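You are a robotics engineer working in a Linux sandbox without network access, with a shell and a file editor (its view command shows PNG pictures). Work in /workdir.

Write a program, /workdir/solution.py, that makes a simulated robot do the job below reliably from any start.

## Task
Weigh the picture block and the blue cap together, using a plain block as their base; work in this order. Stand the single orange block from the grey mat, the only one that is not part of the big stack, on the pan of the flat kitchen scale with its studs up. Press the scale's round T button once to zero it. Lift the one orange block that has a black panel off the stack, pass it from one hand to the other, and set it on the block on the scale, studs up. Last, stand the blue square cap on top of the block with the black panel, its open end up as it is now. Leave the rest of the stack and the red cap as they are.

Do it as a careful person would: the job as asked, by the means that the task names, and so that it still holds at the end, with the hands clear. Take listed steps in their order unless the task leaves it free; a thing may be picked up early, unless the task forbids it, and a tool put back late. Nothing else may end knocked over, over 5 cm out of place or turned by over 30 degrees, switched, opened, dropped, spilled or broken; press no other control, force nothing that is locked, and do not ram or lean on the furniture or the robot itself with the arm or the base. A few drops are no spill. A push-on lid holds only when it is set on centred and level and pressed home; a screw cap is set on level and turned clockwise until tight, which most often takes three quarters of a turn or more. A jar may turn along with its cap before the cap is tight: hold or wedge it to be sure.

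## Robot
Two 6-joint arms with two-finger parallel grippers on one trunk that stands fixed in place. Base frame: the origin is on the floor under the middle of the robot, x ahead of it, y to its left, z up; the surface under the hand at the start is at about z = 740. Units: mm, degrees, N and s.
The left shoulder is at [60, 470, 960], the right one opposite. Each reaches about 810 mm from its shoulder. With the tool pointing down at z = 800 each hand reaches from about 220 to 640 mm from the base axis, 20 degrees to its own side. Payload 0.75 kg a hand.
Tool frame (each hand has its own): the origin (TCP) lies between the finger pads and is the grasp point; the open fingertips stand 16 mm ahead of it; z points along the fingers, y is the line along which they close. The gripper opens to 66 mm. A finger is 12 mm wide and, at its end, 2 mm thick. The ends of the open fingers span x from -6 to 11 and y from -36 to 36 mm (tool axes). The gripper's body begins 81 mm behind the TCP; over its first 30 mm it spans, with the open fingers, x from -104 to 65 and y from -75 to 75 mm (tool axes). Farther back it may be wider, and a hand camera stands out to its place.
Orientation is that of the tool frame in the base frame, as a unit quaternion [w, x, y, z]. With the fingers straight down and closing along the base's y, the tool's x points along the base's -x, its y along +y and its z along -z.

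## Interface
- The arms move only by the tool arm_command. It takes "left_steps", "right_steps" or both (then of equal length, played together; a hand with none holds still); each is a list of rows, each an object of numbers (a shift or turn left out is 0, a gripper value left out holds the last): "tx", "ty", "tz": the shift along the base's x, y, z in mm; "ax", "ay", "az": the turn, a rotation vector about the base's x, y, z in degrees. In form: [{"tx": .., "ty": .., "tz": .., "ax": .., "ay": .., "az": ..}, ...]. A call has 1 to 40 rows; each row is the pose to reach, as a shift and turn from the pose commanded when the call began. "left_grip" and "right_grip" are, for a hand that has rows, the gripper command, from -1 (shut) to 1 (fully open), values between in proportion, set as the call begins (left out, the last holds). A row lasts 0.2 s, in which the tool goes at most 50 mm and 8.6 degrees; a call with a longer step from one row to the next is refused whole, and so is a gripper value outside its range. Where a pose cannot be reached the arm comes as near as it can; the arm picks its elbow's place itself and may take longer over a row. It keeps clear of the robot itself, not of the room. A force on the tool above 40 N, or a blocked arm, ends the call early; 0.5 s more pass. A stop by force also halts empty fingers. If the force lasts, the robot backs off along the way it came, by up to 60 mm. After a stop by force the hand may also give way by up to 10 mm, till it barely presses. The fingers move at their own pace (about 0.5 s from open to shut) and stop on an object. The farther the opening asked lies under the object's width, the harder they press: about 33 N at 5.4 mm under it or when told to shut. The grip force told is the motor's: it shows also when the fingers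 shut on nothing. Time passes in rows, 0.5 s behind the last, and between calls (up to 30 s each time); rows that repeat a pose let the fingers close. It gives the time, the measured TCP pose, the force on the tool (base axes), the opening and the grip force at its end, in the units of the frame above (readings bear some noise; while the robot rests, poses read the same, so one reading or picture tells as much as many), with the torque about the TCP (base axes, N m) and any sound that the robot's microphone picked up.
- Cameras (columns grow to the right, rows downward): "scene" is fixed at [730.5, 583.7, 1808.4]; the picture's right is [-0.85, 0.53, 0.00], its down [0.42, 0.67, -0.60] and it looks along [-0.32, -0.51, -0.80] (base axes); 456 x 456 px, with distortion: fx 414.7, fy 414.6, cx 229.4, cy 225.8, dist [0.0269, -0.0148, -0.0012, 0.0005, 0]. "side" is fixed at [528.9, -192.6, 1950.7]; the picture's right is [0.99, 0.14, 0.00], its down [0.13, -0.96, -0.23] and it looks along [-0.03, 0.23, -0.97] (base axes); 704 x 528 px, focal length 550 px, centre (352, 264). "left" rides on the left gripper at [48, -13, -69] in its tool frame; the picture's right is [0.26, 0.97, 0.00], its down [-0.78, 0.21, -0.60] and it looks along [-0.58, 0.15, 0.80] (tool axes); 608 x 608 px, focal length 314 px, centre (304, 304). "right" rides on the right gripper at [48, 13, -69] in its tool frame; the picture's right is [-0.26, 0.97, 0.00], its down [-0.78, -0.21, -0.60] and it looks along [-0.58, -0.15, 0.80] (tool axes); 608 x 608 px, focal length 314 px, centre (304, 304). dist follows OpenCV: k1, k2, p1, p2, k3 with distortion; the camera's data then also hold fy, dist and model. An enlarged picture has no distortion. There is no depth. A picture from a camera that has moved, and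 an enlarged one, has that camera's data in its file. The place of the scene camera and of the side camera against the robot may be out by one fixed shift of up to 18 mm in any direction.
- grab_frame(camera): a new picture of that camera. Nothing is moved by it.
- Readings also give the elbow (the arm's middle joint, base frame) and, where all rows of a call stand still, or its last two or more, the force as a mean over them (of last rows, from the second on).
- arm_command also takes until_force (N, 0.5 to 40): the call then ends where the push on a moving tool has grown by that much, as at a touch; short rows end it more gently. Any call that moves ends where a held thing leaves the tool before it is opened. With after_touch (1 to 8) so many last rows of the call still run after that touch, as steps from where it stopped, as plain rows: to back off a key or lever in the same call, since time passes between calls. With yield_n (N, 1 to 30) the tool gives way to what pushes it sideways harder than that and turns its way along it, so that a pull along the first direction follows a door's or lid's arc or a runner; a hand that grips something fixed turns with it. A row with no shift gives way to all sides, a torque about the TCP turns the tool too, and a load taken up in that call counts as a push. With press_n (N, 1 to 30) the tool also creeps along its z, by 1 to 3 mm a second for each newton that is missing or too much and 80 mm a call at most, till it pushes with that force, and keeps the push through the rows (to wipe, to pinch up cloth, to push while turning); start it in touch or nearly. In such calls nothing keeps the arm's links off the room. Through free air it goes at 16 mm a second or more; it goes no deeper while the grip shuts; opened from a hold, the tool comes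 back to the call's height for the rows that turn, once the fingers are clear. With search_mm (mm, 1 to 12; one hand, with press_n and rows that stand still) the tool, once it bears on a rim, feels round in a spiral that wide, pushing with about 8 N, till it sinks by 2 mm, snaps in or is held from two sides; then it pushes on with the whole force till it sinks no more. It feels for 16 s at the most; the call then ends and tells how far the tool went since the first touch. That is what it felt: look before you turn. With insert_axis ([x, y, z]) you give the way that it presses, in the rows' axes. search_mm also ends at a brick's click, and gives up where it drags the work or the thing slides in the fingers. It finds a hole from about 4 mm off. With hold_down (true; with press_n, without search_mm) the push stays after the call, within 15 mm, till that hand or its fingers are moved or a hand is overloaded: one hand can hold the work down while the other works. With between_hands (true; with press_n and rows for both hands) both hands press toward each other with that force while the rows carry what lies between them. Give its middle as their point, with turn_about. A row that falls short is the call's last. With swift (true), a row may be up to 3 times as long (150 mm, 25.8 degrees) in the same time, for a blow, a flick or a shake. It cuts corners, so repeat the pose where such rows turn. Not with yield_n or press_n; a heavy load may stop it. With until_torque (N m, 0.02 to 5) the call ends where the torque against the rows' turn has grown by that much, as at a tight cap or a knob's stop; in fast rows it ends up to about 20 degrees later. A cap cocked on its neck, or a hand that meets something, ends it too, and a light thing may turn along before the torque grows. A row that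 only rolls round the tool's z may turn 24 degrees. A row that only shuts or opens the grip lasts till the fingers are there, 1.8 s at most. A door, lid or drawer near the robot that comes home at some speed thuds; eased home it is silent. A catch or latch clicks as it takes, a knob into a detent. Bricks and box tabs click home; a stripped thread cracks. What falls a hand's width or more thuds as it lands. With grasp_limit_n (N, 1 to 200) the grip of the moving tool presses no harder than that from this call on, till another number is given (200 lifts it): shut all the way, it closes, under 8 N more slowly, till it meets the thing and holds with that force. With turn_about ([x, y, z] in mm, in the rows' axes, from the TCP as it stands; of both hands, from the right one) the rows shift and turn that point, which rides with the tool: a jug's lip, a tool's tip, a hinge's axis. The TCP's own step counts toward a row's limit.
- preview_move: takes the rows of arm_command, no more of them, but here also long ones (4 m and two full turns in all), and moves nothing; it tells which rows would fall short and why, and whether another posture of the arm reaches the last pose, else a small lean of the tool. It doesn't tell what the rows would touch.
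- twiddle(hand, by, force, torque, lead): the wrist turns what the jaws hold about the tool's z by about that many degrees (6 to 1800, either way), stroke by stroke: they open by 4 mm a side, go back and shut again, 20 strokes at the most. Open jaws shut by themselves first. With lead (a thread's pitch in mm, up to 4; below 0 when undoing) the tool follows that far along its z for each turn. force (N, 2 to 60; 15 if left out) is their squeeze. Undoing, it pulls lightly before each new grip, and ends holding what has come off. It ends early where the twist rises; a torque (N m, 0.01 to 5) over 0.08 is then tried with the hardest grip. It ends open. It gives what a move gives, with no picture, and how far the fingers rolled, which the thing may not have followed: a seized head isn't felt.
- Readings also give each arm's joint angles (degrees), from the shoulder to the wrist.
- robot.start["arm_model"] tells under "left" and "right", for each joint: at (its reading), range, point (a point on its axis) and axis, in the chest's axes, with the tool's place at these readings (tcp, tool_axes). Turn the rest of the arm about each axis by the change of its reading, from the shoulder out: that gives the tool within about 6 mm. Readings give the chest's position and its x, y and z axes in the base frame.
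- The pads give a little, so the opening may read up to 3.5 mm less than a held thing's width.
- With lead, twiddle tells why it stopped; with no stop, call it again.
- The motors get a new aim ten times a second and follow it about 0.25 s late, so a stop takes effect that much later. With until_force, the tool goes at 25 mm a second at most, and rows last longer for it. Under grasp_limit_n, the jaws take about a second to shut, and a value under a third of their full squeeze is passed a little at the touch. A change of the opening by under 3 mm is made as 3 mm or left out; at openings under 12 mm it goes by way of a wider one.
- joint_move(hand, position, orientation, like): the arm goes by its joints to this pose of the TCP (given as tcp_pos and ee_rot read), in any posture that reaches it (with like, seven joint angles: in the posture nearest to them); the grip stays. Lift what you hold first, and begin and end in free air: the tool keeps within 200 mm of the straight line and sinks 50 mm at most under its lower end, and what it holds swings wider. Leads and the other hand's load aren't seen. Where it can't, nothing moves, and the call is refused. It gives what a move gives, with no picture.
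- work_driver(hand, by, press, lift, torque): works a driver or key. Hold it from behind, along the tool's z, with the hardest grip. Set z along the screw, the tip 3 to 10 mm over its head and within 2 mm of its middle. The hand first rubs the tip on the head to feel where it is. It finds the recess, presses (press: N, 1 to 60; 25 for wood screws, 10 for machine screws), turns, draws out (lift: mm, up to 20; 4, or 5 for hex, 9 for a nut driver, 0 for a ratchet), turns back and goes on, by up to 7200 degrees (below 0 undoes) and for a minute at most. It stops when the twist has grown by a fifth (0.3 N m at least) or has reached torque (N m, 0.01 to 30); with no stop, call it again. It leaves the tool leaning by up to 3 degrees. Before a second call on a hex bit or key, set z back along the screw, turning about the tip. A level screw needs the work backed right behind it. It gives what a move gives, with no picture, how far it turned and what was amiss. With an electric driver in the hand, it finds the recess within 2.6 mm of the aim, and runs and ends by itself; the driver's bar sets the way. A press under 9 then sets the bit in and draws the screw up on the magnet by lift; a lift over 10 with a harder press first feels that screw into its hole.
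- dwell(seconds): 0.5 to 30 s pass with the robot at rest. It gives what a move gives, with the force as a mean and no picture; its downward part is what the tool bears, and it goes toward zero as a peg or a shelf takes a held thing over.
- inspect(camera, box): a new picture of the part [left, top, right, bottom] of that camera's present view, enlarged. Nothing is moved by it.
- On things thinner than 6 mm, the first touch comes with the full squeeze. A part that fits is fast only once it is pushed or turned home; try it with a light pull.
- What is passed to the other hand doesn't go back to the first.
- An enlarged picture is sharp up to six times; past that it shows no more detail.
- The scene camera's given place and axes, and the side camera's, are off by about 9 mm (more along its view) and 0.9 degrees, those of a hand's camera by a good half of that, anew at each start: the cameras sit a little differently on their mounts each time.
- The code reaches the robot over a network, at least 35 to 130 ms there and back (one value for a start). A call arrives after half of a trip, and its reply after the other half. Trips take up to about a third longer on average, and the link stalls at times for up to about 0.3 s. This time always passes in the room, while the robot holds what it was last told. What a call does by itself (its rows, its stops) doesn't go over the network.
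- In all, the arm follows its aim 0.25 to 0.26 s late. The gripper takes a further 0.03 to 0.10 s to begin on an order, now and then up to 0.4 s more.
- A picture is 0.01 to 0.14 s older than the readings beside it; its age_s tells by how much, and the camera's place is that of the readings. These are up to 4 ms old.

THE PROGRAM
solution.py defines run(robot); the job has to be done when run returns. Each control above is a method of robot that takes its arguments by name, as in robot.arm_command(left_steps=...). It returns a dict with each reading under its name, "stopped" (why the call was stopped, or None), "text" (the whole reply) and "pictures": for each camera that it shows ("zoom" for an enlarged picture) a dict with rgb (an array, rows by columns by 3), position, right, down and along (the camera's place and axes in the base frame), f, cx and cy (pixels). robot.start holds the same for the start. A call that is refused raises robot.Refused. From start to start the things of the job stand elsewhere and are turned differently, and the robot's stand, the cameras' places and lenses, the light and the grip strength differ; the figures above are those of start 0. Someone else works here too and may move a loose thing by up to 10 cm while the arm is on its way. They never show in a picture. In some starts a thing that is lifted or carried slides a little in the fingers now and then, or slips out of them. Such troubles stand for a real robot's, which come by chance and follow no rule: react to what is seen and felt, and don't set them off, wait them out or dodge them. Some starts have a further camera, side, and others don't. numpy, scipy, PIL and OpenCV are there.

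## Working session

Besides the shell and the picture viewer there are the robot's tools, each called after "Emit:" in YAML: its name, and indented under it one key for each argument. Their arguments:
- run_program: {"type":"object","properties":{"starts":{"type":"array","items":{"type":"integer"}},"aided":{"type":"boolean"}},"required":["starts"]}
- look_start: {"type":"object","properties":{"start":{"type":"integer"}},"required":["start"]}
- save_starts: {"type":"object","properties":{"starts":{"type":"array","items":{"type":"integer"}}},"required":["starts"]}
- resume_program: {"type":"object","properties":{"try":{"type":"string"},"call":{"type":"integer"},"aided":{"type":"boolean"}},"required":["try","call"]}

Start 0 reads:
time: 0.0
left_tcp_pos: [301.3, 470.0, 1195.7]
left_ee_rot: [-0.004, 0.0, 1.0, 0.001]
left_wrist_force: [0.8, 0.6, -0.5]
left_moment: [-0.06, -0.02, -0.01]
left_gripper_width: 66.0
left_grasp_force: 0.1
left_joint angles: [0.1, -16.4, 0.0, 80.6, -0.1, 116.3, 0.0]
left_elbow: [33.0, 469.9, 1264.9]
right_tcp_pos: [259.5, -130.4, 1199.3]
right_ee_rot: [-0.002, 0.0, 1.0, -0.003]
right_wrist_force: [0.0, -0.1, -0.6]
right_moment: [-0.01, 0.03, 0.0]
right_gripper_width: 66.0
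right_grasp_force: 0.0
right_joint angles: [59.6, 18.1, 0.0, 36.8, 0.0, 125.5, 59.5]
right_elbow: [136.1, -340.7, 1227.0]
chest position: [0.0, 0.1, 960.0]
chest axes: [[1.0, -0.0002, 0.0], [0.0002, 1.0, 0.0], [0.0, 0.0, 1.0]]
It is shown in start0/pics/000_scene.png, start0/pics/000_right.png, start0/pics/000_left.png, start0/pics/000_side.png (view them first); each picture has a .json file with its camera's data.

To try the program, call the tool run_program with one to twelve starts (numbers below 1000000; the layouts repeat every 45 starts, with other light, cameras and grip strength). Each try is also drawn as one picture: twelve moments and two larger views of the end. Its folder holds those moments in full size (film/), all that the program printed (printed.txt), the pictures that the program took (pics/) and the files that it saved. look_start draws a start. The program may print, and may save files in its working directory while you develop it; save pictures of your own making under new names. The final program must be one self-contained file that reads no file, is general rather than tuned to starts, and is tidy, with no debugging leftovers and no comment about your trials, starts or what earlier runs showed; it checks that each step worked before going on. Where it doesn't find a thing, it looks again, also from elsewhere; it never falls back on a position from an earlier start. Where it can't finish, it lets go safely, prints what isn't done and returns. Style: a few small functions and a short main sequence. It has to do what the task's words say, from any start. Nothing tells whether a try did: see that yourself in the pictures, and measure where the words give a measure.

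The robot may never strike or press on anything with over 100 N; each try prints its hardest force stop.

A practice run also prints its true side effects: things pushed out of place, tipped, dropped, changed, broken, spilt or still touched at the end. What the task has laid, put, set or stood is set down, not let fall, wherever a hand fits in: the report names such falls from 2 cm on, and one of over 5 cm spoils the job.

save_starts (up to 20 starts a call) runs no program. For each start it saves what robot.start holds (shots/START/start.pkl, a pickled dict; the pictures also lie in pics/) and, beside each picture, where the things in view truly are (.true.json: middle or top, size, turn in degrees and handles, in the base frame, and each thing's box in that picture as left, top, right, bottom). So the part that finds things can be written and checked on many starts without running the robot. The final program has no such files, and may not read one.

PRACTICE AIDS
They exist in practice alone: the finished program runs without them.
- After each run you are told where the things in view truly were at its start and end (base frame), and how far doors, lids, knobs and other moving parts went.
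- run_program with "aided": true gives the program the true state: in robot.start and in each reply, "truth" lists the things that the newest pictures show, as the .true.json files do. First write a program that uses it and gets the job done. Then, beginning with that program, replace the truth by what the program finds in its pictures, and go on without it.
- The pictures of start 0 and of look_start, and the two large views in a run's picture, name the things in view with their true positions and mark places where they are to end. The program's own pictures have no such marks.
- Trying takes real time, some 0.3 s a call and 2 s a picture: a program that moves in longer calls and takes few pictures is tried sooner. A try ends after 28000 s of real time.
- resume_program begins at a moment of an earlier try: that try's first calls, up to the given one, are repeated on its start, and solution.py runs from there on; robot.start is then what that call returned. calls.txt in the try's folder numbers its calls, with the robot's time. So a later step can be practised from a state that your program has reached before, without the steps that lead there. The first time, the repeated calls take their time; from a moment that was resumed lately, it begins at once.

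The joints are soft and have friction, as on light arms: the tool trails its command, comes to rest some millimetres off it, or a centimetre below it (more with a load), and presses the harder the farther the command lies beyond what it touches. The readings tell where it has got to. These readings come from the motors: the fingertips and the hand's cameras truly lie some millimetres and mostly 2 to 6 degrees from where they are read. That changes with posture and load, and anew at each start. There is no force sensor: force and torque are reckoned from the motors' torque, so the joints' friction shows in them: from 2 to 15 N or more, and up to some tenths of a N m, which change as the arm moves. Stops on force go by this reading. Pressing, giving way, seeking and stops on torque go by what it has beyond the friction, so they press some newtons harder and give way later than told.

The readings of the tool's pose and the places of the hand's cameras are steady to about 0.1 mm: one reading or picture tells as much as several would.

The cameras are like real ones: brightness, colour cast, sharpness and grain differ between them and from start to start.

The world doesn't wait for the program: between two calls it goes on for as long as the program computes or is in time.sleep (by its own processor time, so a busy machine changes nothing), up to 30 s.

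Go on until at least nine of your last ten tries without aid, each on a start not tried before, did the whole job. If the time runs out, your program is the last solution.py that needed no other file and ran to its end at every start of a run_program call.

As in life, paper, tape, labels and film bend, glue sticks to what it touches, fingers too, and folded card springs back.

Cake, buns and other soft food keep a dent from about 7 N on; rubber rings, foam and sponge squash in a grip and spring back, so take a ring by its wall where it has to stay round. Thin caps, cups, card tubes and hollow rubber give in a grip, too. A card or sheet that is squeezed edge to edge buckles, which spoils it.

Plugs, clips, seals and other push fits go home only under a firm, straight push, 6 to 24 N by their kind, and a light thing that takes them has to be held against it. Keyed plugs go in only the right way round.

```bash
cd /workdir; ls -laR . | head -60; cat start0/pics/*.json; nproc; free -g; python3 -V; pip list 2>/dev/null
```

```text
.:
total 16
drwxr-xr-x  4 agent agent 4096 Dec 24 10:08 .
drwxr-xr-x 22 root  root  4096 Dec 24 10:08 ..
drwxr-xr-x  2 agent agent 4096 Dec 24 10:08 pics
drwxr-xr-x  3 agent agent 4096 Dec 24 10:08 start0

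./pics:
total 8
drwxr-xr-x 2 agent agent 4096 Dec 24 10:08 .
drwxr-xr-x 4 agent agent 4096 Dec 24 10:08 ..

./start0:
total 12
drwxr-xr-x 3 agent agent 4096 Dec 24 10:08 .
drwxr-xr-x 4 agent agent 4096 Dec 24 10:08 ..
drwxr-xr-x 2 agent agent 4096 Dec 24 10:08 pics

./start0/pics:
total 1724
drwxr-xr-x 2 agent agent   4096 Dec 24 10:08 .
drwxr-xr-x 3 agent agent   4096 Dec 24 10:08 ..
-rw-r--r-- 1 agent agent    194 Jan  1  1970 000_left.json
-rw-r--r-- 1 agent agent 540191 Jan  1  1970 000_left.png
-rw-r--r-- 1 agent agent    197 Jan  1  1970 000_right.json
-rw-r--r-- 1 agent agent 398592 Jan  1  1970 000_right.png
-rw-r--r-- 1 agent agent    272 Jan  1  1970 000_scene.json
-rw-r--r-- 1 agent agent 307214 Jan  1  1970 000_scene.png
-rw-r--r-- 1 agent agent    195 Jan  1  1970 000_side.json
-rw-r--r-- 1 agent agent 485624 Jan  1  1970 000_side.png
{"position": [253.9, 459.0, 1264.9], "right": [-0.2551, 0.9669, 0.0031], "down": [0.78, 0.2039, 0.5916], "along": [0.5714, 0.1534, -0.8062], "f": 313.8, "cx": 304.0, "cy": 304.0, "age_s": 0.048}{"position": [213.4, -116.5, 1268.5], "right": [0.2568, 0.9665, -0.007], "down": [0.7775, -0.2024, 0.5954], "along": [0.574, -0.1584, -0.8034], "f": 313.8, "cx": 304.0, "cy": 304.0, "age_s": 0.048}{"position": [730.5, 583.7, 1808.4], "right": [-0.8464, 0.5325, 0.0], "down": [0.424, 0.674, -0.605], "along": [-0.3221, -0.5121, -0.7963], "f": 414.7, "cx": 229.4, "cy": 225.8, "fy": 414.6, "dist": [0.0269, -0.0148, -0.0012, 0.0005, 0], "model": "radial", "age_s": 0.072}{"position": [528.9, -192.6, 1950.7], "right": [0.9907, 0.1361, 0.0], "down": [0.1325, -0.9641, -0.2301], "along": [-0.0313, 0.228, -0.9732], "f": 549.5, "cx": 352.0, "cy": 264.0, "age_s": 0.107}2
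               total        used        free      shared  buff/cache   available
Mem:               3           0           3           0           0           3
Swap:              0           0           0
Python 3.13.15
```

View /workdir/start0/pics/000_scene.png

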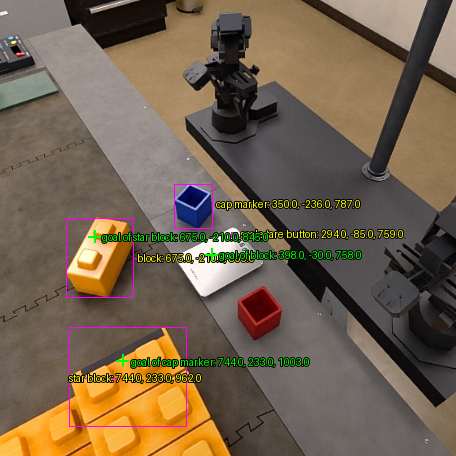

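View /workdir/start0/pics/000_right.png

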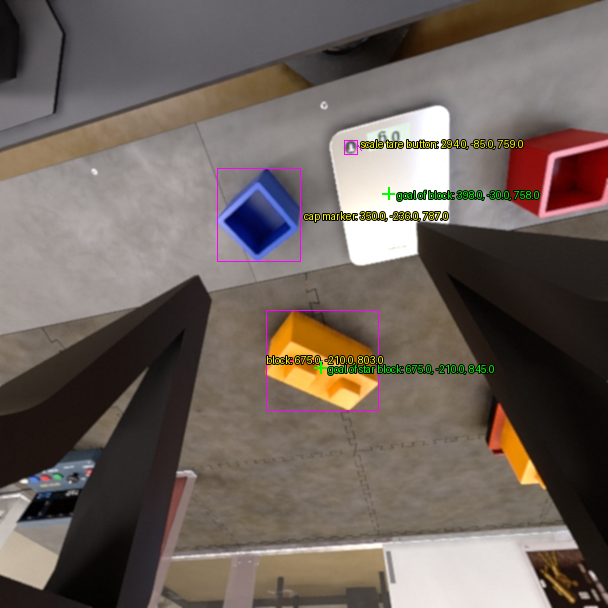

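View /workdir/start0/pics/000_left.png

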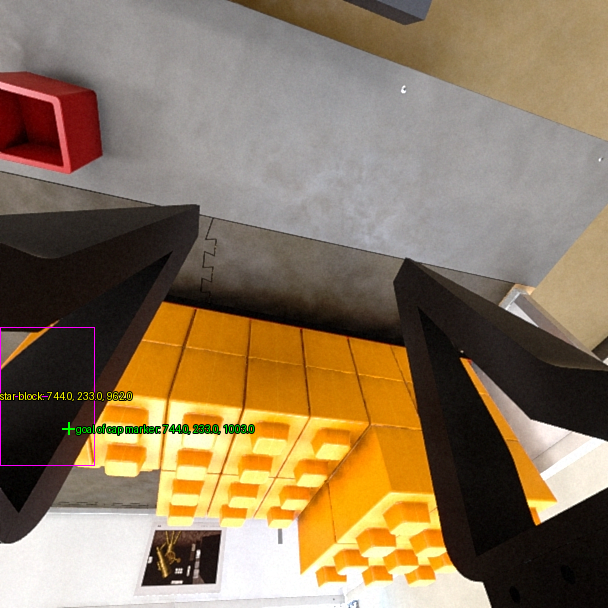

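View /workdir/start0/pics/000_side.png

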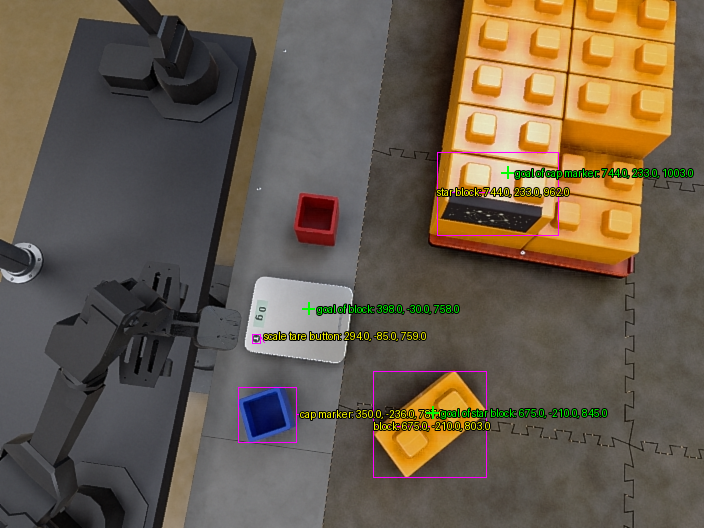

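Emit:
save_starts:
  starts: [0,1,2,3,4,5,6,7,8,9,10,11,12,13,14,15,16,17,18,19]

```text
shots/0: start.pkl, pics/000_scene.true.json, pics/000_right.true.json, pics/000_left.true.json, pics/000_side.true.json
shots/1: start.pkl, pics/000_scene.true.json, pics/000_right.true.json, pics/000_left.true.json, pics/000_side.true.json
shots/2: start.pkl, pics/000_scene.true.json, pics/000_right.true.json, pics/000_left.true.json, pics/000_side.true.json
shots/3: start.pkl, pics/000_scene.true.json, pics/000_right.true.json, pics/000_left.true.json, pics/000_side.true.json
shots/4: start.pkl, pics/000_scene.true.json, pics/000_right.true.json, pics/000_left.true.json, pics/000_side.true.json
shots/5: start.pkl, pics/000_scene.true.json, pics/000_right.true.json, pics/000_left.true.json, pics/000_side.true.json
shots/6: start.pkl, pics/000_scene.true.json, pics/000_right.true.json, pics/000_left.true.json, pics/000_side.true.json
shots/7: start.pkl, pics/000_scene.true.json, pics/000_right.true.json, pics/000_left.true.json, pics/000_side.true.json
shots/8: start.pkl, pics/000_scene.true.json, pics/000_right.true.json, pics/000_left.true.json, pics/000_side.true.json
shots/9: start.pkl, pics/000_scene.true.json, pics/000_right.true.json, pics/000_left.true.json, pics/000_side.true.json
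shots/10: start.pkl, pics/000_scene.true.json, pics/000_right.true.json, pics/000_left.true.json, pics/000_side.true.json
shots/11: start.pkl, pics/000_scene.true.json, pics/000_right.true.json, pics/000_left.true.json, pics/000_side.true.json
shots/12: start.pkl, pics/000_scene.true.json, pics/000_right.true.json, pics/000_left.true.json, pics/000_side.true.json
shots/13: start.pkl, pics/000_scene.true.json, pics/000_right.true.json, pics/000_left.true.json, pics/000_side.true.json
shots/14: start.pkl, pics/000_scene.true.json, pics/000_right.true.json, pics/000_left.true.json, pics/000_side.true.json
shots/15: start.pkl, pics/000_scene.true.json, pics/000_right.true.json, pics/000_left.true.json, pics/000_side.true.json
shots/16: start.pkl, pics/000_scene.true.json, pics/000_right.true.json, pics/000_left.true.json, pics/000_side.true.json
shots/17: start.pkl, pics/000_scene.true.json, pics/000_right.true.json, pics/000_left.true.json, pics/000_side.true.json
shots/18: start.pkl, pics/000_scene.true.json, pics/000_right.true.json, pics/000_left.true.json, pics/000_side.true.json
shots/19: start.pkl, pics/000_scene.true.json, pics/000_right.true.json, pics/000_left.true.json, pics/000_side.true.json
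```

```bash
cd /workdir; ls shots/0 shots/0/pics; for c in scene right left side; do cat shots/0/pics/000_$c.true.json; echo; done; python3 -c "
import pickle
s=pickle.load(open('shots/0/start.pkl','rb'))
for k,v in s.items():
    if k=='pictures':
        for c,p in v.items(): print(c,{a:(b.shape if a=='rgb' else b) for a,b in p.items()})
    else: print(k,repr(v))
"; python3 -c "import numpy,scipy,cv2,PIL;print(numpy.__version__,scipy.__version__,cv2.__version__,PIL.__version__)"; python3 -c "import matplotlib"
```

```text
shots/0:
pics
start.pkl

shots/0/pics:
000_left.json
000_left.png
000_left.true.json
000_right.json
000_right.png
000_right.true.json
000_scene.json
000_scene.png
000_scene.true.json
000_side.json
000_side.png
000_side.true.json
{"time_s": 0.0, "things": [{"name": "block", "centre": [675.0, -210.0, 803.0], "size": [101.0, 203.0, 127.0], "yaw": 135.0, "tilt": 0, "foot_top_z": [740.0, 867.0], "box": [66, 218, 133, 297]}, {"name": "scale pan", "top": [398.0, -30.0, 758.0], "size": [146.0, 140.0], "yaw": -90.0}, {"name": "scale tare button", "centre": [294.0, -85.0, 759.0], "handles": [[294.0, -85.0, 761.0]], "moves": "slides", "axis": [0.0, 0.0, -1.0], "now": -0.0, "shut_open": [0.0, 2.0], "box": [231, 232, 237, 237]}, {"name": "star block", "centre": [744.0, 233.0, 962.0], "size": [101.0, 203.0, 127.0], "yaw": -93.0, "tilt": 0, "foot_top_z": [899.0, 1026.0], "box": [69, 327, 186, 426]}, {"name": "cap marker", "centre": [350.0, -236.0, 787.0], "size": [86.0, 86.0, 94.0], "yaw": 116.0, "tilt": 0, "foot_top_z": [740.0, 834.0], "box": [174, 184, 212, 228]}]}
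{"time_s": 0.0, "things": [{"name": "block", "centre": [675.0, -210.0, 803.0], "size": [101.0, 203.0, 127.0], "yaw": 135.0, "tilt": 0, "foot_top_z": [740.0, 867.0], "box": [266, 310, 378, 410]}, {"name": "scale pan", "top": [398.0, -30.0, 758.0], "size": [146.0, 140.0], "yaw": -90.0}, {"name": "scale tare button", "centre": [294.0, -85.0, 759.0], "handles": [[294.0, -85.0, 761.0]], "moves": "slides", "axis": [0.0, 0.0, -1.0], "now": -0.0, "shut_open": [0.0, 2.0], "box": [344, 140, 357, 154]}, {"name": "star block", "centre": [744.0, 233.0, 962.0], "size": [101.0, 203.0, 127.0], "yaw": -93.0, "tilt": 0, "foot_top_z": [899.0, 1026.0]}, {"name": "cap marker", "centre": [350.0, -236.0, 787.0], "size": [86.0, 86.0, 94.0], "yaw": 116.0, "tilt": 0, "foot_top_z": [740.0, 834.0], "box": [217, 168, 300, 261]}]}
{"time_s": 0.0, "things": [{"name": "block", "centre": [675.0, -210.0, 803.0], "size": [101.0, 203.0, 127.0], "yaw": 135.0, "tilt": 0, "foot_top_z": [740.0, 867.0]}, {"name": "scale pan", "top": [398.0, -30.0, 758.0], "size": [146.0, 140.0], "yaw": -90.0}, {"name": "scale tare button", "centre": [294.0, -85.0, 759.0], "handles": [[294.0, -85.0, 761.0]], "moves": "slides", "axis": [0.0, 0.0, -1.0], "now": -0.0, "shut_open": [0.0, 2.0]}, {"name": "star block", "centre": [744.0, 233.0, 962.0], "size": [101.0, 203.0, 127.0], "yaw": -93.0, "tilt": 0, "foot_top_z": [899.0, 1026.0], "box": [0, 327, 94, 465]}, {"name": "cap marker", "centre": [350.0, -236.0, 787.0], "size": [86.0, 86.0, 94.0], "yaw": 116.0, "tilt": 0, "foot_top_z": [740.0, 834.0]}]}
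{"time_s": 0.0, "things": [{"name": "block", "centre": [675.0, -210.0, 803.0], "size": [101.0, 203.0, 127.0], "yaw": 135.0, "tilt": 0, "foot_top_z": [740.0, 867.0], "box": [373, 371, 486, 477]}, {"name": "scale pan", "top": [398.0, -30.0, 758.0], "size": [146.0, 140.0], "yaw": -90.0}, {"name": "scale tare button", "centre": [294.0, -85.0, 759.0], "handles": [[294.0, -85.0, 761.0]], "moves": "slides", "axis": [0.0, 0.0, -1.0], "now": -0.0, "shut_open": [0.0, 2.0], "box": [252, 334, 260, 343]}, {"name": "star block", "centre": [744.0, 233.0, 962.0], "size": [101.0, 203.0, 127.0], "yaw": -93.0, "tilt": 0, "foot_top_z": [899.0, 1026.0], "box": [437, 152, 558, 235]}, {"name": "cap marker", "centre": [350.0, -236.0, 787.0], "size": [86.0, 86.0, 94.0], "yaw": 116.0, "tilt": 0, "foot_top_z": [740.0, 834.0], "box": [238, 387, 296, 442]}]}
stopped None
text 'time: 0.0\nleft_tcp_pos: [301.3, 470.0, 1195.7]\nleft_ee_rot: [-0.004, 0.0, 1.0, 0.001]\nleft_wrist_force: [0.8, 0.6, -0.5]\nleft_moment: [-0.06, -0.02, -0.01]\nleft_gripper_width: 66.0\nleft_grasp_force: 0.1\nleft_joint angles: [0.1, -16.4, 0.0, 80.6, -0.1, 116.3, 0.0]\nleft_elbow: [33.0, 469.9, 1264.9]\nright_tcp_pos: [259.5, -130.4, 1199.3]\nright_ee_rot: [-0.002, 0.0, 1.0, -0.003]\nright_wrist_force: [0.0, -0.1, -0.6]\nright_moment: [-0.01, 0.03, 0.0]\nright_gripper_width: 66.0\nright_grasp_force: 0.0\nright_joint angles: [59.6, 18.1, 0.0, 36.8, 0.0, 125.5, 59.5]\nright_elbow: [136.1, -340.7, 1227.0]\nchest position: [0.0, 0.1, 960.0]\nchest axes: [[1.0, -0.0002, 0.0], [0.0002, 1.0, 0.0], [0.0, 0.0, 1.0]]'
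time 0.0
left_tcp_pos [301.3, 470.0, 1195.7]
left_ee_rot [-0.004, 0.0, 1.0, 0.001]
left_wrist_force [0.8, 0.6, -0.5]
left_moment [-0.06, -0.02, -0.01]
left_gripper_width 66.0
left_grasp_force 0.1
left_joint angles [0.1, -16.4, 0.0, 80.6, -0.1, 116.3, 0.0]
left_elbow [33.0, 469.9, 1264.9]
right_tcp_pos [259.5, -130.4, 1199.3]
right_ee_rot [-0.002, 0.0, 1.0, -0.003]
right_wrist_force [0.0, -0.1, -0.6]
right_moment [-0.01, 0.03, 0.0]
right_gripper_width 66.0
right_grasp_force 0.0
right_joint angles [59.6, 18.1, 0.0, 36.8, 0.0, 125.5, 59.5]
right_elbow [136.1, -340.7, 1227.0]
chest position [0.0, 0.1, 960.0]
chest axes [[1.0, -0.0002, 0.0], [0.0002, 1.0, 0.0], [0.0, 0.0, 1.0]]
scene {'position': array([ 730.5,  583.7, 1808.4]), 'right': array([-0.8464,  0.5325,  0.    ]), 'down': array([ 0.424,  0.674, -0.605]), 'along': array([-0.3221, -0.5121, -0.7963]), 'f': 414.7, 'cx': 229.4, 'cy': 225.8, 'fy': 414.6, 'dist': array([ 0.0269, -0.0148, -0.0012,  0.0005,  0.    ]), 'model': 'radial', 'age_s': 0.072, 'rgb': (456, 456, 3)}
right {'position': array([ 213.4, -116.5, 1268.5]), 'right': array([ 0.2568,  0.9665, -0.007 ]), 'down': array([ 0.7775, -0.2024,  0.5954]), 'along': array([ 0.574 , -0.1584, -0.8034]), 'f': 313.8, 'cx': 304.0, 'cy': 304.0, 'age_s': 0.048, 'rgb': (608, 608, 3)}
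left {'position': array([ 253.9,  459. , 1264.9]), 'right': array([-0.2551,  0.9669,  0.0031]), 'down': array([0.78  , 0.2039, 0.5916]), 'along': array([ 0.5714,  0.1534, -0.8062]), 'f': 313.8, 'cx': 304.0, 'cy': 304.0, 'age_s': 0.048, 'rgb': (608, 608, 3)}
side {'position': array([ 528.9, -192.6, 1950.7]), 'right': array([0.9907, 0.1361, 0.    ]), 'down': array([ 0.1325, -0.9641, -0.2301]), 'along': array([-0.0313,  0.228 , -0.9732]), 'f': 549.5, 'cx': 352.0, 'cy': 264.0, 'age_s': 0.107, 'rgb': (528, 704, 3)}
arm_model {'left': {'at': [0.07, -16.4, 0.0, 80.57, -0.07, 116.25, 0.03], 'range': [[-175.0, 175.0], [-104.0, 70.0], [0.0, 0.0], [2.0, 178.0], [-175.0, 175.0], [-105.0, 126.0], [-175.0, 175.0]], 'point': [[60.0, 470.0, -48.1], [60.0, 470.0, 0.0], [60.0, 470.0, 0.0], [32.4, 470.0, 304.6], [212.5, 469.8, 391.7], [302.5, 469.7, 435.3], [301.7, 469.8, 330.6]], 'axis': [[0.0, 0.0, -1.0], [0.0012, 1.0, 0.0], [0.0, 0.0, 0.0], [0.0012, 1.0, 0.0], [-0.9001, 0.0011, -0.4356], [0.0006, 1.0, 0.0011], [0.0075, -0.0011, 1.0]], 'slides': [False, False, False, False, False, False, False], 'tcp': [301.1, 469.9, 235.6], 'tool_axes': [[-1.0, -0.0007, 0.0067], [-0.0007, 1.0, 0.0011], [-0.0067, 0.0011, -1.0]]}, 'right': {'at': [59.56, 18.12, 0.0, 36.8, 0.02, 125.53, 59.5], 'range': [[-175.0, 175.0], [-104.0, 70.0], [0.0, 0.0], [2.0, 178.0], [-175.0, 175.0], [-105.0, 126.0], [-175.0, 175.0]], 'point': [[60.0, -470.0, -48.0], [60.0, -470.0, 0.0], [60.0, -470.0, 0.0], [135.9, -340.8, 266.6], [218.8, -199.7, 381.6], [260.3, -129.1, 439.0], [259.9, -129.8, 334.3]], 'axis': [[0.0, 0.0, 1.0], [-0.8622, 0.5066, 0.0], [0.0, 0.0, 0.0], [-0.8622, 0.5066, 0.0], [0.4145, 0.7056, 0.5748], [-0.8623, 0.5064, 0.0002], [-0.0042, -0.0067, -1.0]], 'slides': [False, False, False, False, False, False, False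], 'tcp': [259.5, -130.4, 239.3], 'tool_axes': [[-1.0, -0.0006, 0.0034], [-0.0006, 1.0, -0.0067], [-0.0034, -0.0067, -1.0]]}}
2.3.5 1.16.1 4.12.0 12.3.0Traceback (most recent call last):
  File "<string>", line 1, in <module>
    import matplotlib
ModuleNotFoundError: No module named 'matplotlib'
```

Emit:
save_starts:
  starts: [20,21,22,23,24,25,26,27,28,29]

```text
shots/20: start.pkl, pics/000_scene.true.json, pics/000_right.true.json, pics/000_left.true.json, pics/000_side.true.json
shots/21: start.pkl, pics/000_scene.true.json, pics/000_right.true.json, pics/000_left.true.json, pics/000_side.true.json
shots/22: start.pkl, pics/000_scene.true.json, pics/000_right.true.json, pics/000_left.true.json, pics/000_side.true.json
shots/23: start.pkl, pics/000_scene.true.json, pics/000_right.true.json, pics/000_left.true.json, pics/000_side.true.json
shots/24: start.pkl, pics/000_scene.true.json, pics/000_right.true.json, pics/000_left.true.json, pics/000_side.true.json
shots/25: start.pkl, pics/000_scene.true.json, pics/000_right.true.json, pics/000_left.true.json, pics/000_side.true.json
shots/26: start.pkl, pics/000_scene.true.json, pics/000_right.true.json, pics/000_left.true.json, pics/000_side.true.json
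shots/27: start.pkl, pics/000_scene.true.json, pics/000_right.true.json, pics/000_left.true.json, pics/000_side.true.json
shots/28: start.pkl, pics/000_scene.true.json, pics/000_right.true.json, pics/000_left.true.json, pics/000_side.true.json
shots/29: start.pkl, pics/000_scene.true.json, pics/000_right.true.json, pics/000_left.true.json, pics/000_side.true.json
```

```bash
cd /workdir; cat > tab.py <<'E'
import pickle,json,glob,numpy as np
for i in range(30):
    s=pickle.load(open(f'shots/{i}/start.pkl','rb'))
    th={}
    for f in glob.glob(f'shots/{i}/pics/*.true.json'):
        for t in json.load(open(f))['things']: th[t['name']]=t
    print(i,list(s['pictures'].keys()) if 'pictures' in s else [k for k in s if k in('scene','side','left','right')], 'L',s['left_tcp_pos'],'R',s['right_tcp_pos'],s['chest position'],s['chest axes'][0])
    for n,t in th.items():
        print('    ',n,t.get('centre',t.get('top')),t.get('size'),t.get('yaw'),t.get('foot_top_z'))
E
python3 tab.py
```

```text
0 ['scene', 'right', 'left', 'side'] L [301.3, 470.0, 1195.7] R [259.5, -130.4, 1199.3] [0.0, 0.1, 960.0] [1.0, -0.0002, 0.0]
     block [675.0, -210.0, 803.0] [101.0, 203.0, 127.0] 135.0 [740.0, 867.0]
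     scale pan [398.0, -30.0, 758.0] [146.0, 140.0] -90.0 None
     scale tare button [294.0, -85.0, 759.0] None None None
     star block [744.0, 233.0, 962.0] [101.0, 203.0, 127.0] -93.0 [899.0, 1026.0]
     cap marker [350.0, -236.0, 787.0] [86.0, 86.0, 94.0] 116.0 [740.0, 834.0]
1 ['scene', 'right', 'left', 'side'] L [249.7, 148.8, 1200.7] R [300.4, -469.9, 1158.2] [-0.2, 0.1, 960.1] [1.0, 0.0, 0.0]
     block [665.0, -259.0, 803.0] [101.0, 203.0, 127.0] -128.0 [740.0, 867.0]
     scale pan [348.0, 201.0, 758.0] [146.0, 140.0] -90.0 None
     scale tare button [244.0, 146.0, 759.0] None None None
     star block [694.0, 283.0, 962.0] [101.0, 203.0, 127.0] -93.0 [899.0, 1026.0]
     cap marker [350.0, 42.0, 787.0] [86.0, 86.0, 94.0] -107.0 [740.0, 834.0]
2 ['scene', 'right', 'left', 'side'] L [300.5, 470.7, 1157.7] R [300.5, -470.3, 1158.2] [-0.1, -0.2, 960.0] [1.0, 0.0, 0.0]
     block [617.0, -308.0, 803.0] [101.0, 203.0, 127.0] 20.0 [740.0, 867.0]
     scale pan [348.0, 149.0, 758.0] [146.0, 140.0] -90.0 None
     scale tare button [244.0, 94.0, 759.0] None None None
     star block [694.0, 283.0, 962.0] [101.0, 203.0, 127.0] -93.0 [899.0, 1026.0]
     cap marker [340.0, 369.0, 787.0] [86.0, 86.0, 94.0] -90.0 [740.0, 834.0]
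3 ['scene', 'right', 'left', 'side'] L [300.5, 469.9, 1158.2] R [289.5, -205.4, 1201.3] [0.0, -0.1, 959.9] [1.0, -0.0002, 0.0]
     block [702.0, 439.0, 962.0] [101.0, 203.0, 127.0] -93.0 [899.0, 1026.0]
     scale pan [348.0, -55.0, 758.0] [146.0, 140.0] -90.0 None
     scale tare button [244.0, -110.0, 759.0] None None None
     star block [694.0, 233.0, 962.0] [101.0, 203.0, 127.0] -93.0 [899.0, 1026.0]
     cap marker [256.0, -275.0, 787.0] [86.0, 86.0, 94.0] -75.0 [740.0, 834.0]
4 ['scene', 'right', 'left', 'side'] L [301.1, 469.6, 1197.2] R [271.9, -227.0, 1201.5] [-0.0, -0.1, 960.1] [1.0, 0.0, 0.0]
     block [561.0, -322.0, 803.0] [101.0, 203.0, 127.0] -10.0 [740.0, 867.0]
     scale pan [348.0, -105.0, 758.0] [146.0, 140.0] -90.0 None
     scale tare button [244.0, -160.0, 759.0] None None None
     star block [694.0, 183.0, 962.0] [101.0, 203.0, 127.0] -93.0 [899.0, 1026.0]
     cap marker [382.0, -435.0, 787.0] [86.0, 86.0, 94.0] 63.0 [740.0, 834.0]
5 ['scene', 'right', 'left', 'side'] L [300.3, 470.2, 1157.9] R [257.1, -135.4, 1201.1] [0.0, 0.0, 960.2] [1.0, -0.0002, 0.0]
     block [622.0, -276.0, 803.0] [101.0, 203.0, 127.0] -11.0 [740.0, 867.0]
     scale pan [398.0, 89.0, 758.0] [146.0, 140.0] -90.0 None
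     scale tare button [294.0, 34.0, 759.0] None None None
     star block [744.0, 233.0, 962.0] [101.0, 203.0, 127.0] -93.0 [899.0, 1026.0]
     cap marker [390.0, 309.0, 787.0] [86.0, 86.0, 94.0] -90.0 [740.0, 834.0]
6 ['scene', 'right', 'left', 'side'] L [300.2, 469.9, 1158.4] R [299.4, -190.7, 1201.1] [-0.1, -0.0, 959.9] [1.0, 0.0, 0.0]
     block [702.0, 439.0, 962.0] [101.0, 203.0, 127.0] -93.0 [899.0, 1026.0]
     scale pan [348.0, -94.0, 758.0] [146.0, 140.0] -90.0 None
     scale tare button [244.0, -149.0, 759.0] None None None
     star block [694.0, 233.0, 962.0] [101.0, 203.0, 127.0] -93.0 [899.0, 1026.0]
     cap marker [256.0, -272.0, 787.0] [86.0, 86.0, 94.0] 67.0 [740.0, 834.0]
7 ['scene', 'right', 'left', 'side'] L [251.3, 146.0, 1200.3] R [300.5, -469.5, 1158.3] [-0.2, 0.0, 960.1] [1.0, 0.0, 0.0]
     block [585.0, -233.0, 803.0] [101.0, 203.0, 127.0] 63.0 [740.0, 867.0]
     scale pan [398.0, 194.0, 758.0] [146.0, 140.0] -90.0 None
     scale tare button [294.0, 139.0, 759.0] None None None
     star block [744.0, 283.0, 962.0] [101.0, 203.0, 127.0] -93.0 [899.0, 1026.0]
     cap marker [274.0, 20.0, 787.0] [86.0, 86.0, 94.0] -160.0 [740.0, 834.0]
8 ['scene', 'right', 'left', 'side'] L [300.1, 470.2, 1158.3] R [300.3, -469.5, 1158.3] [0.0, 0.0, 959.8] [1.0, 0.0, 0.0]
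     block [667.0, -342.0, 803.0] [101.0, 203.0, 127.0] -160.0 [740.0, 867.0]
     scale pan [351.0, 0.0, 758.0] [146.0, 140.0] -90.0 None
     scale tare button [247.0, -55.0, 759.0] None None None
     star block [744.0, 233.0, 962.0] [101.0, 203.0, 127.0] -93.0 [899.0, 1026.0]
     cap marker [381.0, -264.0, 787.0] [86.0, 86.0, 94.0] -16.0 [740.0, 834.0]
9 ['scene', 'right', 'left', 'side'] L [300.7, 470.1, 1195.7] R [295.2, -195.5, 1200.8] [-0.1, 0.0, 959.9] [1.0, 0.0, 0.0]
     block [663.0, -336.0, 803.0] [101.0, 203.0, 127.0] 27.0 [740.0, 867.0]
     scale pan [348.0, -2.0, 758.0] [146.0, 140.0] -90.0 None
     scale tare button [244.0, -57.0, 759.0] None None None
     star block [694.0, 183.0, 962.0] [101.0, 203.0, 127.0] -93.0 [899.0, 1026.0]
     cap marker [295.0, -357.0, 787.0] [86.0, 86.0, 94.0] -24.0 [740.0, 834.0]
10 ['scene', 'right', 'left', 'side'] L [300.3, 469.7, 1157.8] R [300.7, -469.8, 1158.7] [0.0, 0.2, 959.9] [1.0, 0.0, 0.0]
     block [697.0, 436.0, 962.0] [101.0, 203.0, 127.0] -93.0 [899.0, 1026.0]
     scale pan [348.0, 147.0, 758.0] [146.0, 140.0] -90.0 None
     scale tare button [244.0, 92.0, 759.0] None None None
     star block [694.0, 333.0, 962.0] [101.0, 203.0, 127.0] -93.0 [899.0, 1026.0]
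     cap marker [340.0, 367.0, 787.0] [86.0, 86.0, 94.0] -90.0 [740.0, 834.0]
11 ['scene', 'right', 'left', 'side'] L [304.3, 182.5, 1200.9] R [300.3, -470.2, 1158.6] [0.1, 0.0, 960.1] [1.0, 0.0, 0.0]
     block [554.0, -173.0, 803.0] [101.0, 203.0, 127.0] -9.0 [740.0, 867.0]
     scale pan [348.0, 214.0, 758.0] [146.0, 140.0] -90.0 None
     scale tare button [244.0, 159.0, 759.0] None None None
     star block [694.0, 283.0, 962.0] [101.0, 203.0, 127.0] -93.0 [899.0, 1026.0]
     cap marker [372.0, -134.0, 787.0] [86.0, 86.0, 94.0] 63.0 [740.0, 834.0]
12 ['scene', 'right', 'left', 'side'] L [300.3, 470.4, 1157.4] R [300.5, -470.2, 1158.3] [-0.2, 0.2, 959.8] [1.0, 0.0, 0.0]
     block [666.0, -207.0, 803.0] [101.0, 203.0, 127.0] 88.0 [740.0, 867.0]
     scale pan [316.0, 50.0, 758.0] [146.0, 140.0] -90.0 None
     star block [744.0, 283.0, 962.0] [101.0, 203.0, 127.0] -93.0 [899.0, 1026.0]
     cap marker [308.0, 270.0, 787.0] [86.0, 86.0, 94.0] -90.0 [740.0, 834.0]
13 ['scene', 'right', 'left', 'side'] L [259.4, 130.9, 1199.2] R [300.6, -469.8, 1158.1] [-0.1, 0.1, 959.9] [1.0, 0.0, 0.0]
     block [624.0, -221.0, 803.0] [101.0, 203.0, 127.0] 109.0 [740.0, 867.0]
     scale pan [398.0, 178.0, 758.0] [146.0, 140.0] -90.0 None
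     scale tare button [294.0, 123.0, 759.0] None None None
     star block [744.0, 233.0, 962.0] [101.0, 203.0, 127.0] -93.0 [899.0, 1026.0]
     cap marker [388.0, -22.0, 787.0] [86.0, 86.0, 94.0] -20.0 [740.0, 834.0]
14 ['scene', 'right', 'left', 'side'] L [300.8, 470.0, 1196.9] R [283.7, -211.6, 1200.9] [0.1, -0.1, 960.1] [1.0, -0.0002, 0.0]
     block [536.0, -259.0, 803.0] [101.0, 203.0, 127.0] -85.0 [740.0, 867.0]
     scale pan [348.0, -65.0, 758.0] [146.0, 140.0] -90.0 None
     scale tare button [244.0, -120.0, 759.0] None None None
     star block [694.0, 233.0, 962.0] [101.0, 203.0, 127.0] -93.0 [899.0, 1026.0]
     cap marker [242.0, -333.0, 787.0] [86.0, 86.0, 94.0] -18.0 [740.0, 834.0]
15 ['scene', 'right', 'left', 'side'] L [301.1, 470.5, 1197.2] R [253.1, -142.0, 1200.5] [0.0, -0.0, 960.0] [1.0, 0.0, 0.0]
     block [578.0, -267.0, 803.0] [101.0, 203.0, 127.0] -21.0 [740.0, 867.0]
     scale pan [398.0, -37.0, 758.0] [146.0, 140.0] -90.0 None
     scale tare button [294.0, -92.0, 759.0] None None None
     star block [744.0, 283.0, 962.0] [101.0, 203.0, 127.0] -93.0 [899.0, 1026.0]
     cap marker [286.0, -380.0, 787.0] [86.0, 86.0, 94.0] 162.0 [740.0, 834.0]
16 ['scene', 'right', 'left', 'side'] L [254.2, 140.5, 1200.8] R [300.3, -470.4, 1158.5] [-0.0, -0.1, 960.0] [1.0, 0.0, 0.0]
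     block [670.0, -261.0, 803.0] [101.0, 203.0, 127.0] -14.0 [740.0, 867.0]
     scale pan [348.0, 185.0, 758.0] [146.0, 140.0] -90.0 None
     scale tare button [244.0, 130.0, 759.0] None None None
     star block [694.0, 233.0, 962.0] [101.0, 203.0, 127.0] -93.0 [899.0, 1026.0]
     cap marker [247.0, -31.0, 787.0] [86.0, 86.0, 94.0] -95.0 [740.0, 834.0]
17 ['scene', 'right', 'left', 'side'] L [301.0, 470.2, 1196.0] R [292.0, -200.9, 1200.9] [-0.0, 0.1, 959.9] [1.0, 0.0, 0.0]
     block [550.0, -373.0, 803.0] [101.0, 203.0, 127.0] -80.0 [740.0, 867.0]
     scale pan [348.0, -16.0, 758.0] [146.0, 140.0] -90.0 None
     scale tare button [244.0, -71.0, 759.0] None None None
     star block [694.0, 183.0, 962.0] [101.0, 203.0, 127.0] -93.0 [899.0, 1026.0]
     cap marker [253.0, -306.0, 787.0] [86.0, 86.0, 94.0] 91.0 [740.0, 834.0]
18 ['scene', 'right', 'left', 'side'] L [300.4, 469.6, 1158.2] R [300.4, -470.1, 1158.4] [-0.0, -0.1, 960.0] [1.0, 0.0, 0.0]
     block [677.0, -156.0, 803.0] [101.0, 203.0, 127.0] -53.0 [740.0, 867.0]
     scale pan [398.0, 9.0, 758.0] [146.0, 140.0] -90.0 None
     scale tare button [294.0, -46.0, 759.0] None None None
     star block [744.0, 283.0, 962.0] [101.0, 203.0, 127.0] -93.0 [899.0, 1026.0]
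     cap marker [296.0, -211.0, 787.0] [86.0, 86.0, 94.0] -147.0 [740.0, 834.0]
19 ['scene', 'right', 'left', 'side'] L [250.4, 146.8, 1200.3] R [300.6, -470.1, 1157.9] [0.1, -0.0, 960.1] [1.0, 0.0, 0.0]
     block [628.0, -187.0, 803.0] [101.0, 203.0, 127.0] -22.0 [740.0, 867.0]
     scale pan [357.0, 150.0, 758.0] [146.0, 140.0] -90.0 None
     scale tare button [253.0, 95.0, 759.0] None None None
     star block [744.0, 383.0, 962.0] [101.0, 203.0, 127.0] -93.0 [899.0, 1026.0]
     cap marker [314.0, -216.0, 787.0] [86.0, 86.0, 94.0] 175.0 [740.0, 834.0]
20 ['scene', 'right', 'left', 'side'] L [300.3, 470.4, 1158.0] R [300.8, -470.1, 1158.1] [-0.2, -0.0, 959.9] [1.0, 0.0, 0.0]
     block [643.0, -383.0, 803.0] [101.0, 203.0, 127.0] 50.0 [740.0, 867.0]
     scale pan [398.0, 95.0, 758.0] [146.0, 140.0] -90.0 None
     scale tare button [294.0, 40.0, 759.0] None None None
     star block [744.0, 233.0, 962.0] [101.0, 203.0, 127.0] -93.0 [899.0, 1026.0]
     cap marker [390.0, 315.0, 787.0] [86.0, 86.0, 94.0] -90.0 [740.0, 834.0]
21 ['scene', 'right', 'left', 'side'] L [300.0, 470.0, 1158.1] R [300.7, -470.0, 1158.4] [0.1, -0.1, 960.0] [1.0, 0.0, 0.0]
     block [680.0, -289.0, 803.0] [101.0, 203.0, 127.0] 105.0 [740.0, 867.0]
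     scale pan [348.0, 97.0, 758.0] [146.0, 140.0] -90.0 None
     scale tare button [244.0, 42.0, 759.0] None None None
     star block [694.0, 183.0, 962.0] [101.0, 203.0, 127.0] -93.0 [899.0, 1026.0]
     cap marker [340.0, 317.0, 787.0] [86.0, 86.0, 94.0] -90.0 [740.0, 834.0]
22 ['scene', 'right', 'left', 'side'] L [300.3, 469.8, 1158.3] R [300.5, -469.7, 1158.1] [0.1, 0.0, 960.2] [1.0, 0.0, 0.0]
     block [590.0, -271.0, 803.0] [101.0, 203.0, 127.0] -139.0 [740.0, 867.0]
     scale pan [348.0, 102.0, 758.0] [146.0, 140.0] -90.0 None
     scale tare button [244.0, 47.0, 759.0] None None None
     star block [694.0, 233.0, 962.0] [101.0, 203.0, 127.0] -93.0 [899.0, 1026.0]
     cap marker [340.0, 322.0, 787.0] [86.0, 86.0, 94.0] -90.0 [740.0, 834.0]
23 ['scene', 'right', 'left', 'side'] L [300.3, 469.9, 1158.1] R [291.2, -201.9, 1201.4] [0.0, 0.1, 959.9] [1.0, 0.0, 0.0]
     block [579.0, -383.0, 803.0] [101.0, 203.0, 127.0] 88.0 [740.0, 867.0]
     scale pan [348.0, -113.0, 758.0] [146.0, 140.0] -90.0 None
     scale tare button [244.0, -168.0, 759.0] None None None
     star block [694.0, 183.0, 962.0] [101.0, 203.0, 127.0] -93.0 [899.0, 1026.0]
     cap marker [300.0, -333.0, 787.0] [86.0, 86.0, 94.0] 152.0 [740.0, 834.0]
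24 ['scene', 'right', 'left', 'side'] L [300.2, 470.1, 1158.1] R [300.6, -470.6, 1158.5] [0.1, 0.0, 960.1] [1.0, 0.0, 0.0]
     block [641.0, -268.0, 803.0] [101.0, 203.0, 127.0] 84.0 [740.0, 867.0]
     scale pan [398.0, 88.0, 758.0] [146.0, 140.0] -90.0 None
     scale tare button [294.0, 33.0, 759.0] None None None
     star block [744.0, 233.0, 962.0] [101.0, 203.0, 127.0] -93.0 [899.0, 1026.0]
     cap marker [390.0, 308.0, 787.0] [86.0, 86.0, 94.0] -90.0 [740.0, 834.0]
25 ['scene', 'right', 'left', 'side'] L [275.9, 222.2, 1201.1] R [300.7, -469.5, 1158.1] [0.0, 0.0, 959.8] [1.0, 0.0, 0.0]
     block [619.0, -177.0, 803.0] [101.0, 203.0, 127.0] -137.0 [740.0, 867.0]
     scale pan [398.0, 267.0, 758.0] [146.0, 140.0] -90.0 None
     scale tare button [294.0, 212.0, 759.0] None None None
     star block [744.0, 383.0, 962.0] [101.0, 203.0, 127.0] -93.0 [899.0, 1026.0]
     cap marker [257.0, 87.0, 787.0] [86.0, 86.0, 94.0] -178.0 [740.0, 834.0]
26 ['scene', 'right', 'left', 'side'] L [300.7, 469.9, 1197.6] R [274.3, -224.5, 1200.7] [0.1, 0.0, 959.8] [1.0, 0.0, 0.0]
     block [590.0, -377.0, 803.0] [101.0, 203.0, 127.0] -51.0 [740.0, 867.0]
     scale pan [398.0, -43.0, 758.0] [146.0, 140.0] -90.0 None
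     scale tare button [294.0, -98.0, 759.0] None None None
     star block [744.0, 233.0, 962.0] [101.0, 203.0, 127.0] -93.0 [899.0, 1026.0]
     cap marker [266.0, -353.0, 787.0] [86.0, 86.0, 94.0] -47.0 [740.0, 834.0]
27 ['scene', 'right', 'left', 'side'] L [300.5, 470.1, 1158.2] R [259.4, -131.1, 1199.9] [-0.0, -0.0, 960.0] [1.0, -0.0002, 0.0]
     block [736.0, -246.0, 803.0] [101.0, 203.0, 127.0] 177.0 [740.0, 867.0]
     scale pan [398.0, 50.0, 758.0] [146.0, 140.0] -90.0 None
     scale tare button [294.0, -5.0, 759.0] None None None
     star block [744.0, 233.0, 962.0] [101.0, 203.0, 127.0] -93.0 [899.0, 1026.0]
     cap marker [390.0, 270.0, 787.0] [86.0, 86.0, 94.0] -90.0 [740.0, 834.0]
28 ['scene', 'right', 'left', 'side'] L [295.1, 196.3, 1201.2] R [300.5, -470.1, 1158.4] [-0.0, 0.0, 960.1] [1.0, 0.0, 0.0]
     block [652.0, -217.0, 803.0] [101.0, 203.0, 127.0] -23.0 [740.0, 867.0]
     scale pan [355.0, 150.0, 758.0] [146.0, 140.0] -90.0 None
     scale tare button [251.0, 95.0, 759.0] None None None
     star block [744.0, 383.0, 962.0] [101.0, 203.0, 127.0] -93.0 [899.0, 1026.0]
     cap marker [260.0, -171.0, 787.0] [86.0, 86.0, 94.0] 162.0 [740.0, 834.0]
29 ['scene', 'right', 'left', 'side'] L [300.5, 470.1, 1158.1] R [300.4, -470.0, 1158.3] [0.1, 0.1, 960.1] [1.0, 0.0, 0.0]
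     block [560.0, -320.0, 803.0] [101.0, 203.0, 127.0] -8.0 [740.0, 867.0]
     scale pan [398.0, 108.0, 758.0] [146.0, 140.0] -90.0 None
     scale tare button [294.0, 53.0, 759.0] None None None
     star block [744.0, 283.0, 962.0] [101.0, 203.0, 127.0] -93.0 [899.0, 1026.0]
     cap marker [390.0, 328.0, 787.0] [86.0, 86.0, 94.0] -90.0 [740.0, 834.0]
```

```bash
cd /workdir; mkdir -p v; cat > mont.py <<'E'
import sys,cv2,numpy as np
def mont(files,out,cols,w=None):
    ims=[]
    for f in files:
        im=cv2.imread(f)
        if w: im=cv2.resize(im,(w,int(w*im.shape[0]/im.shape[1])),interpolation=cv2.INTER_AREA if w<im.shape[1] else cv2.INTER_CUBIC)
        cv2.putText(im,'/'.join(f.split('/')[-3:]).replace('pics/',''),(5,15),0,0.5,(0,255,0),1)
        ims.append(im)
    H=max(i.shape[0] for i in ims);W=max(i.shape[1] for i in ims)
    rows=(len(ims)+cols-1)//cols
    o=np.zeros((rows*H,cols*W,3),np.uint8)
    for k,im in enumerate(ims):
        o[k//cols*H:k//cols*H+im.shape[0],k%cols*W:k%cols*W+im.shape[1]]=im
    cv2.imwrite(out,o)
if __name__=='__main__':
    mont(sys.argv[4:],sys.argv[1],int(sys.argv[2]),int(sys.argv[3]) or None)
E
python3 mont.py v/a.png 4 456 $(for i in 0 1 2 3 4 5 6 7 8 9 10 11; do echo shots/$i/pics/000_scene.png; done); python3 mont.py v/b.png 4 480 $(for i in 0 1 2 3 4 5 6 7 8 9 10 11; do echo shots/$i/pics/000_side.png; done)
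```

```text
(no output)
```

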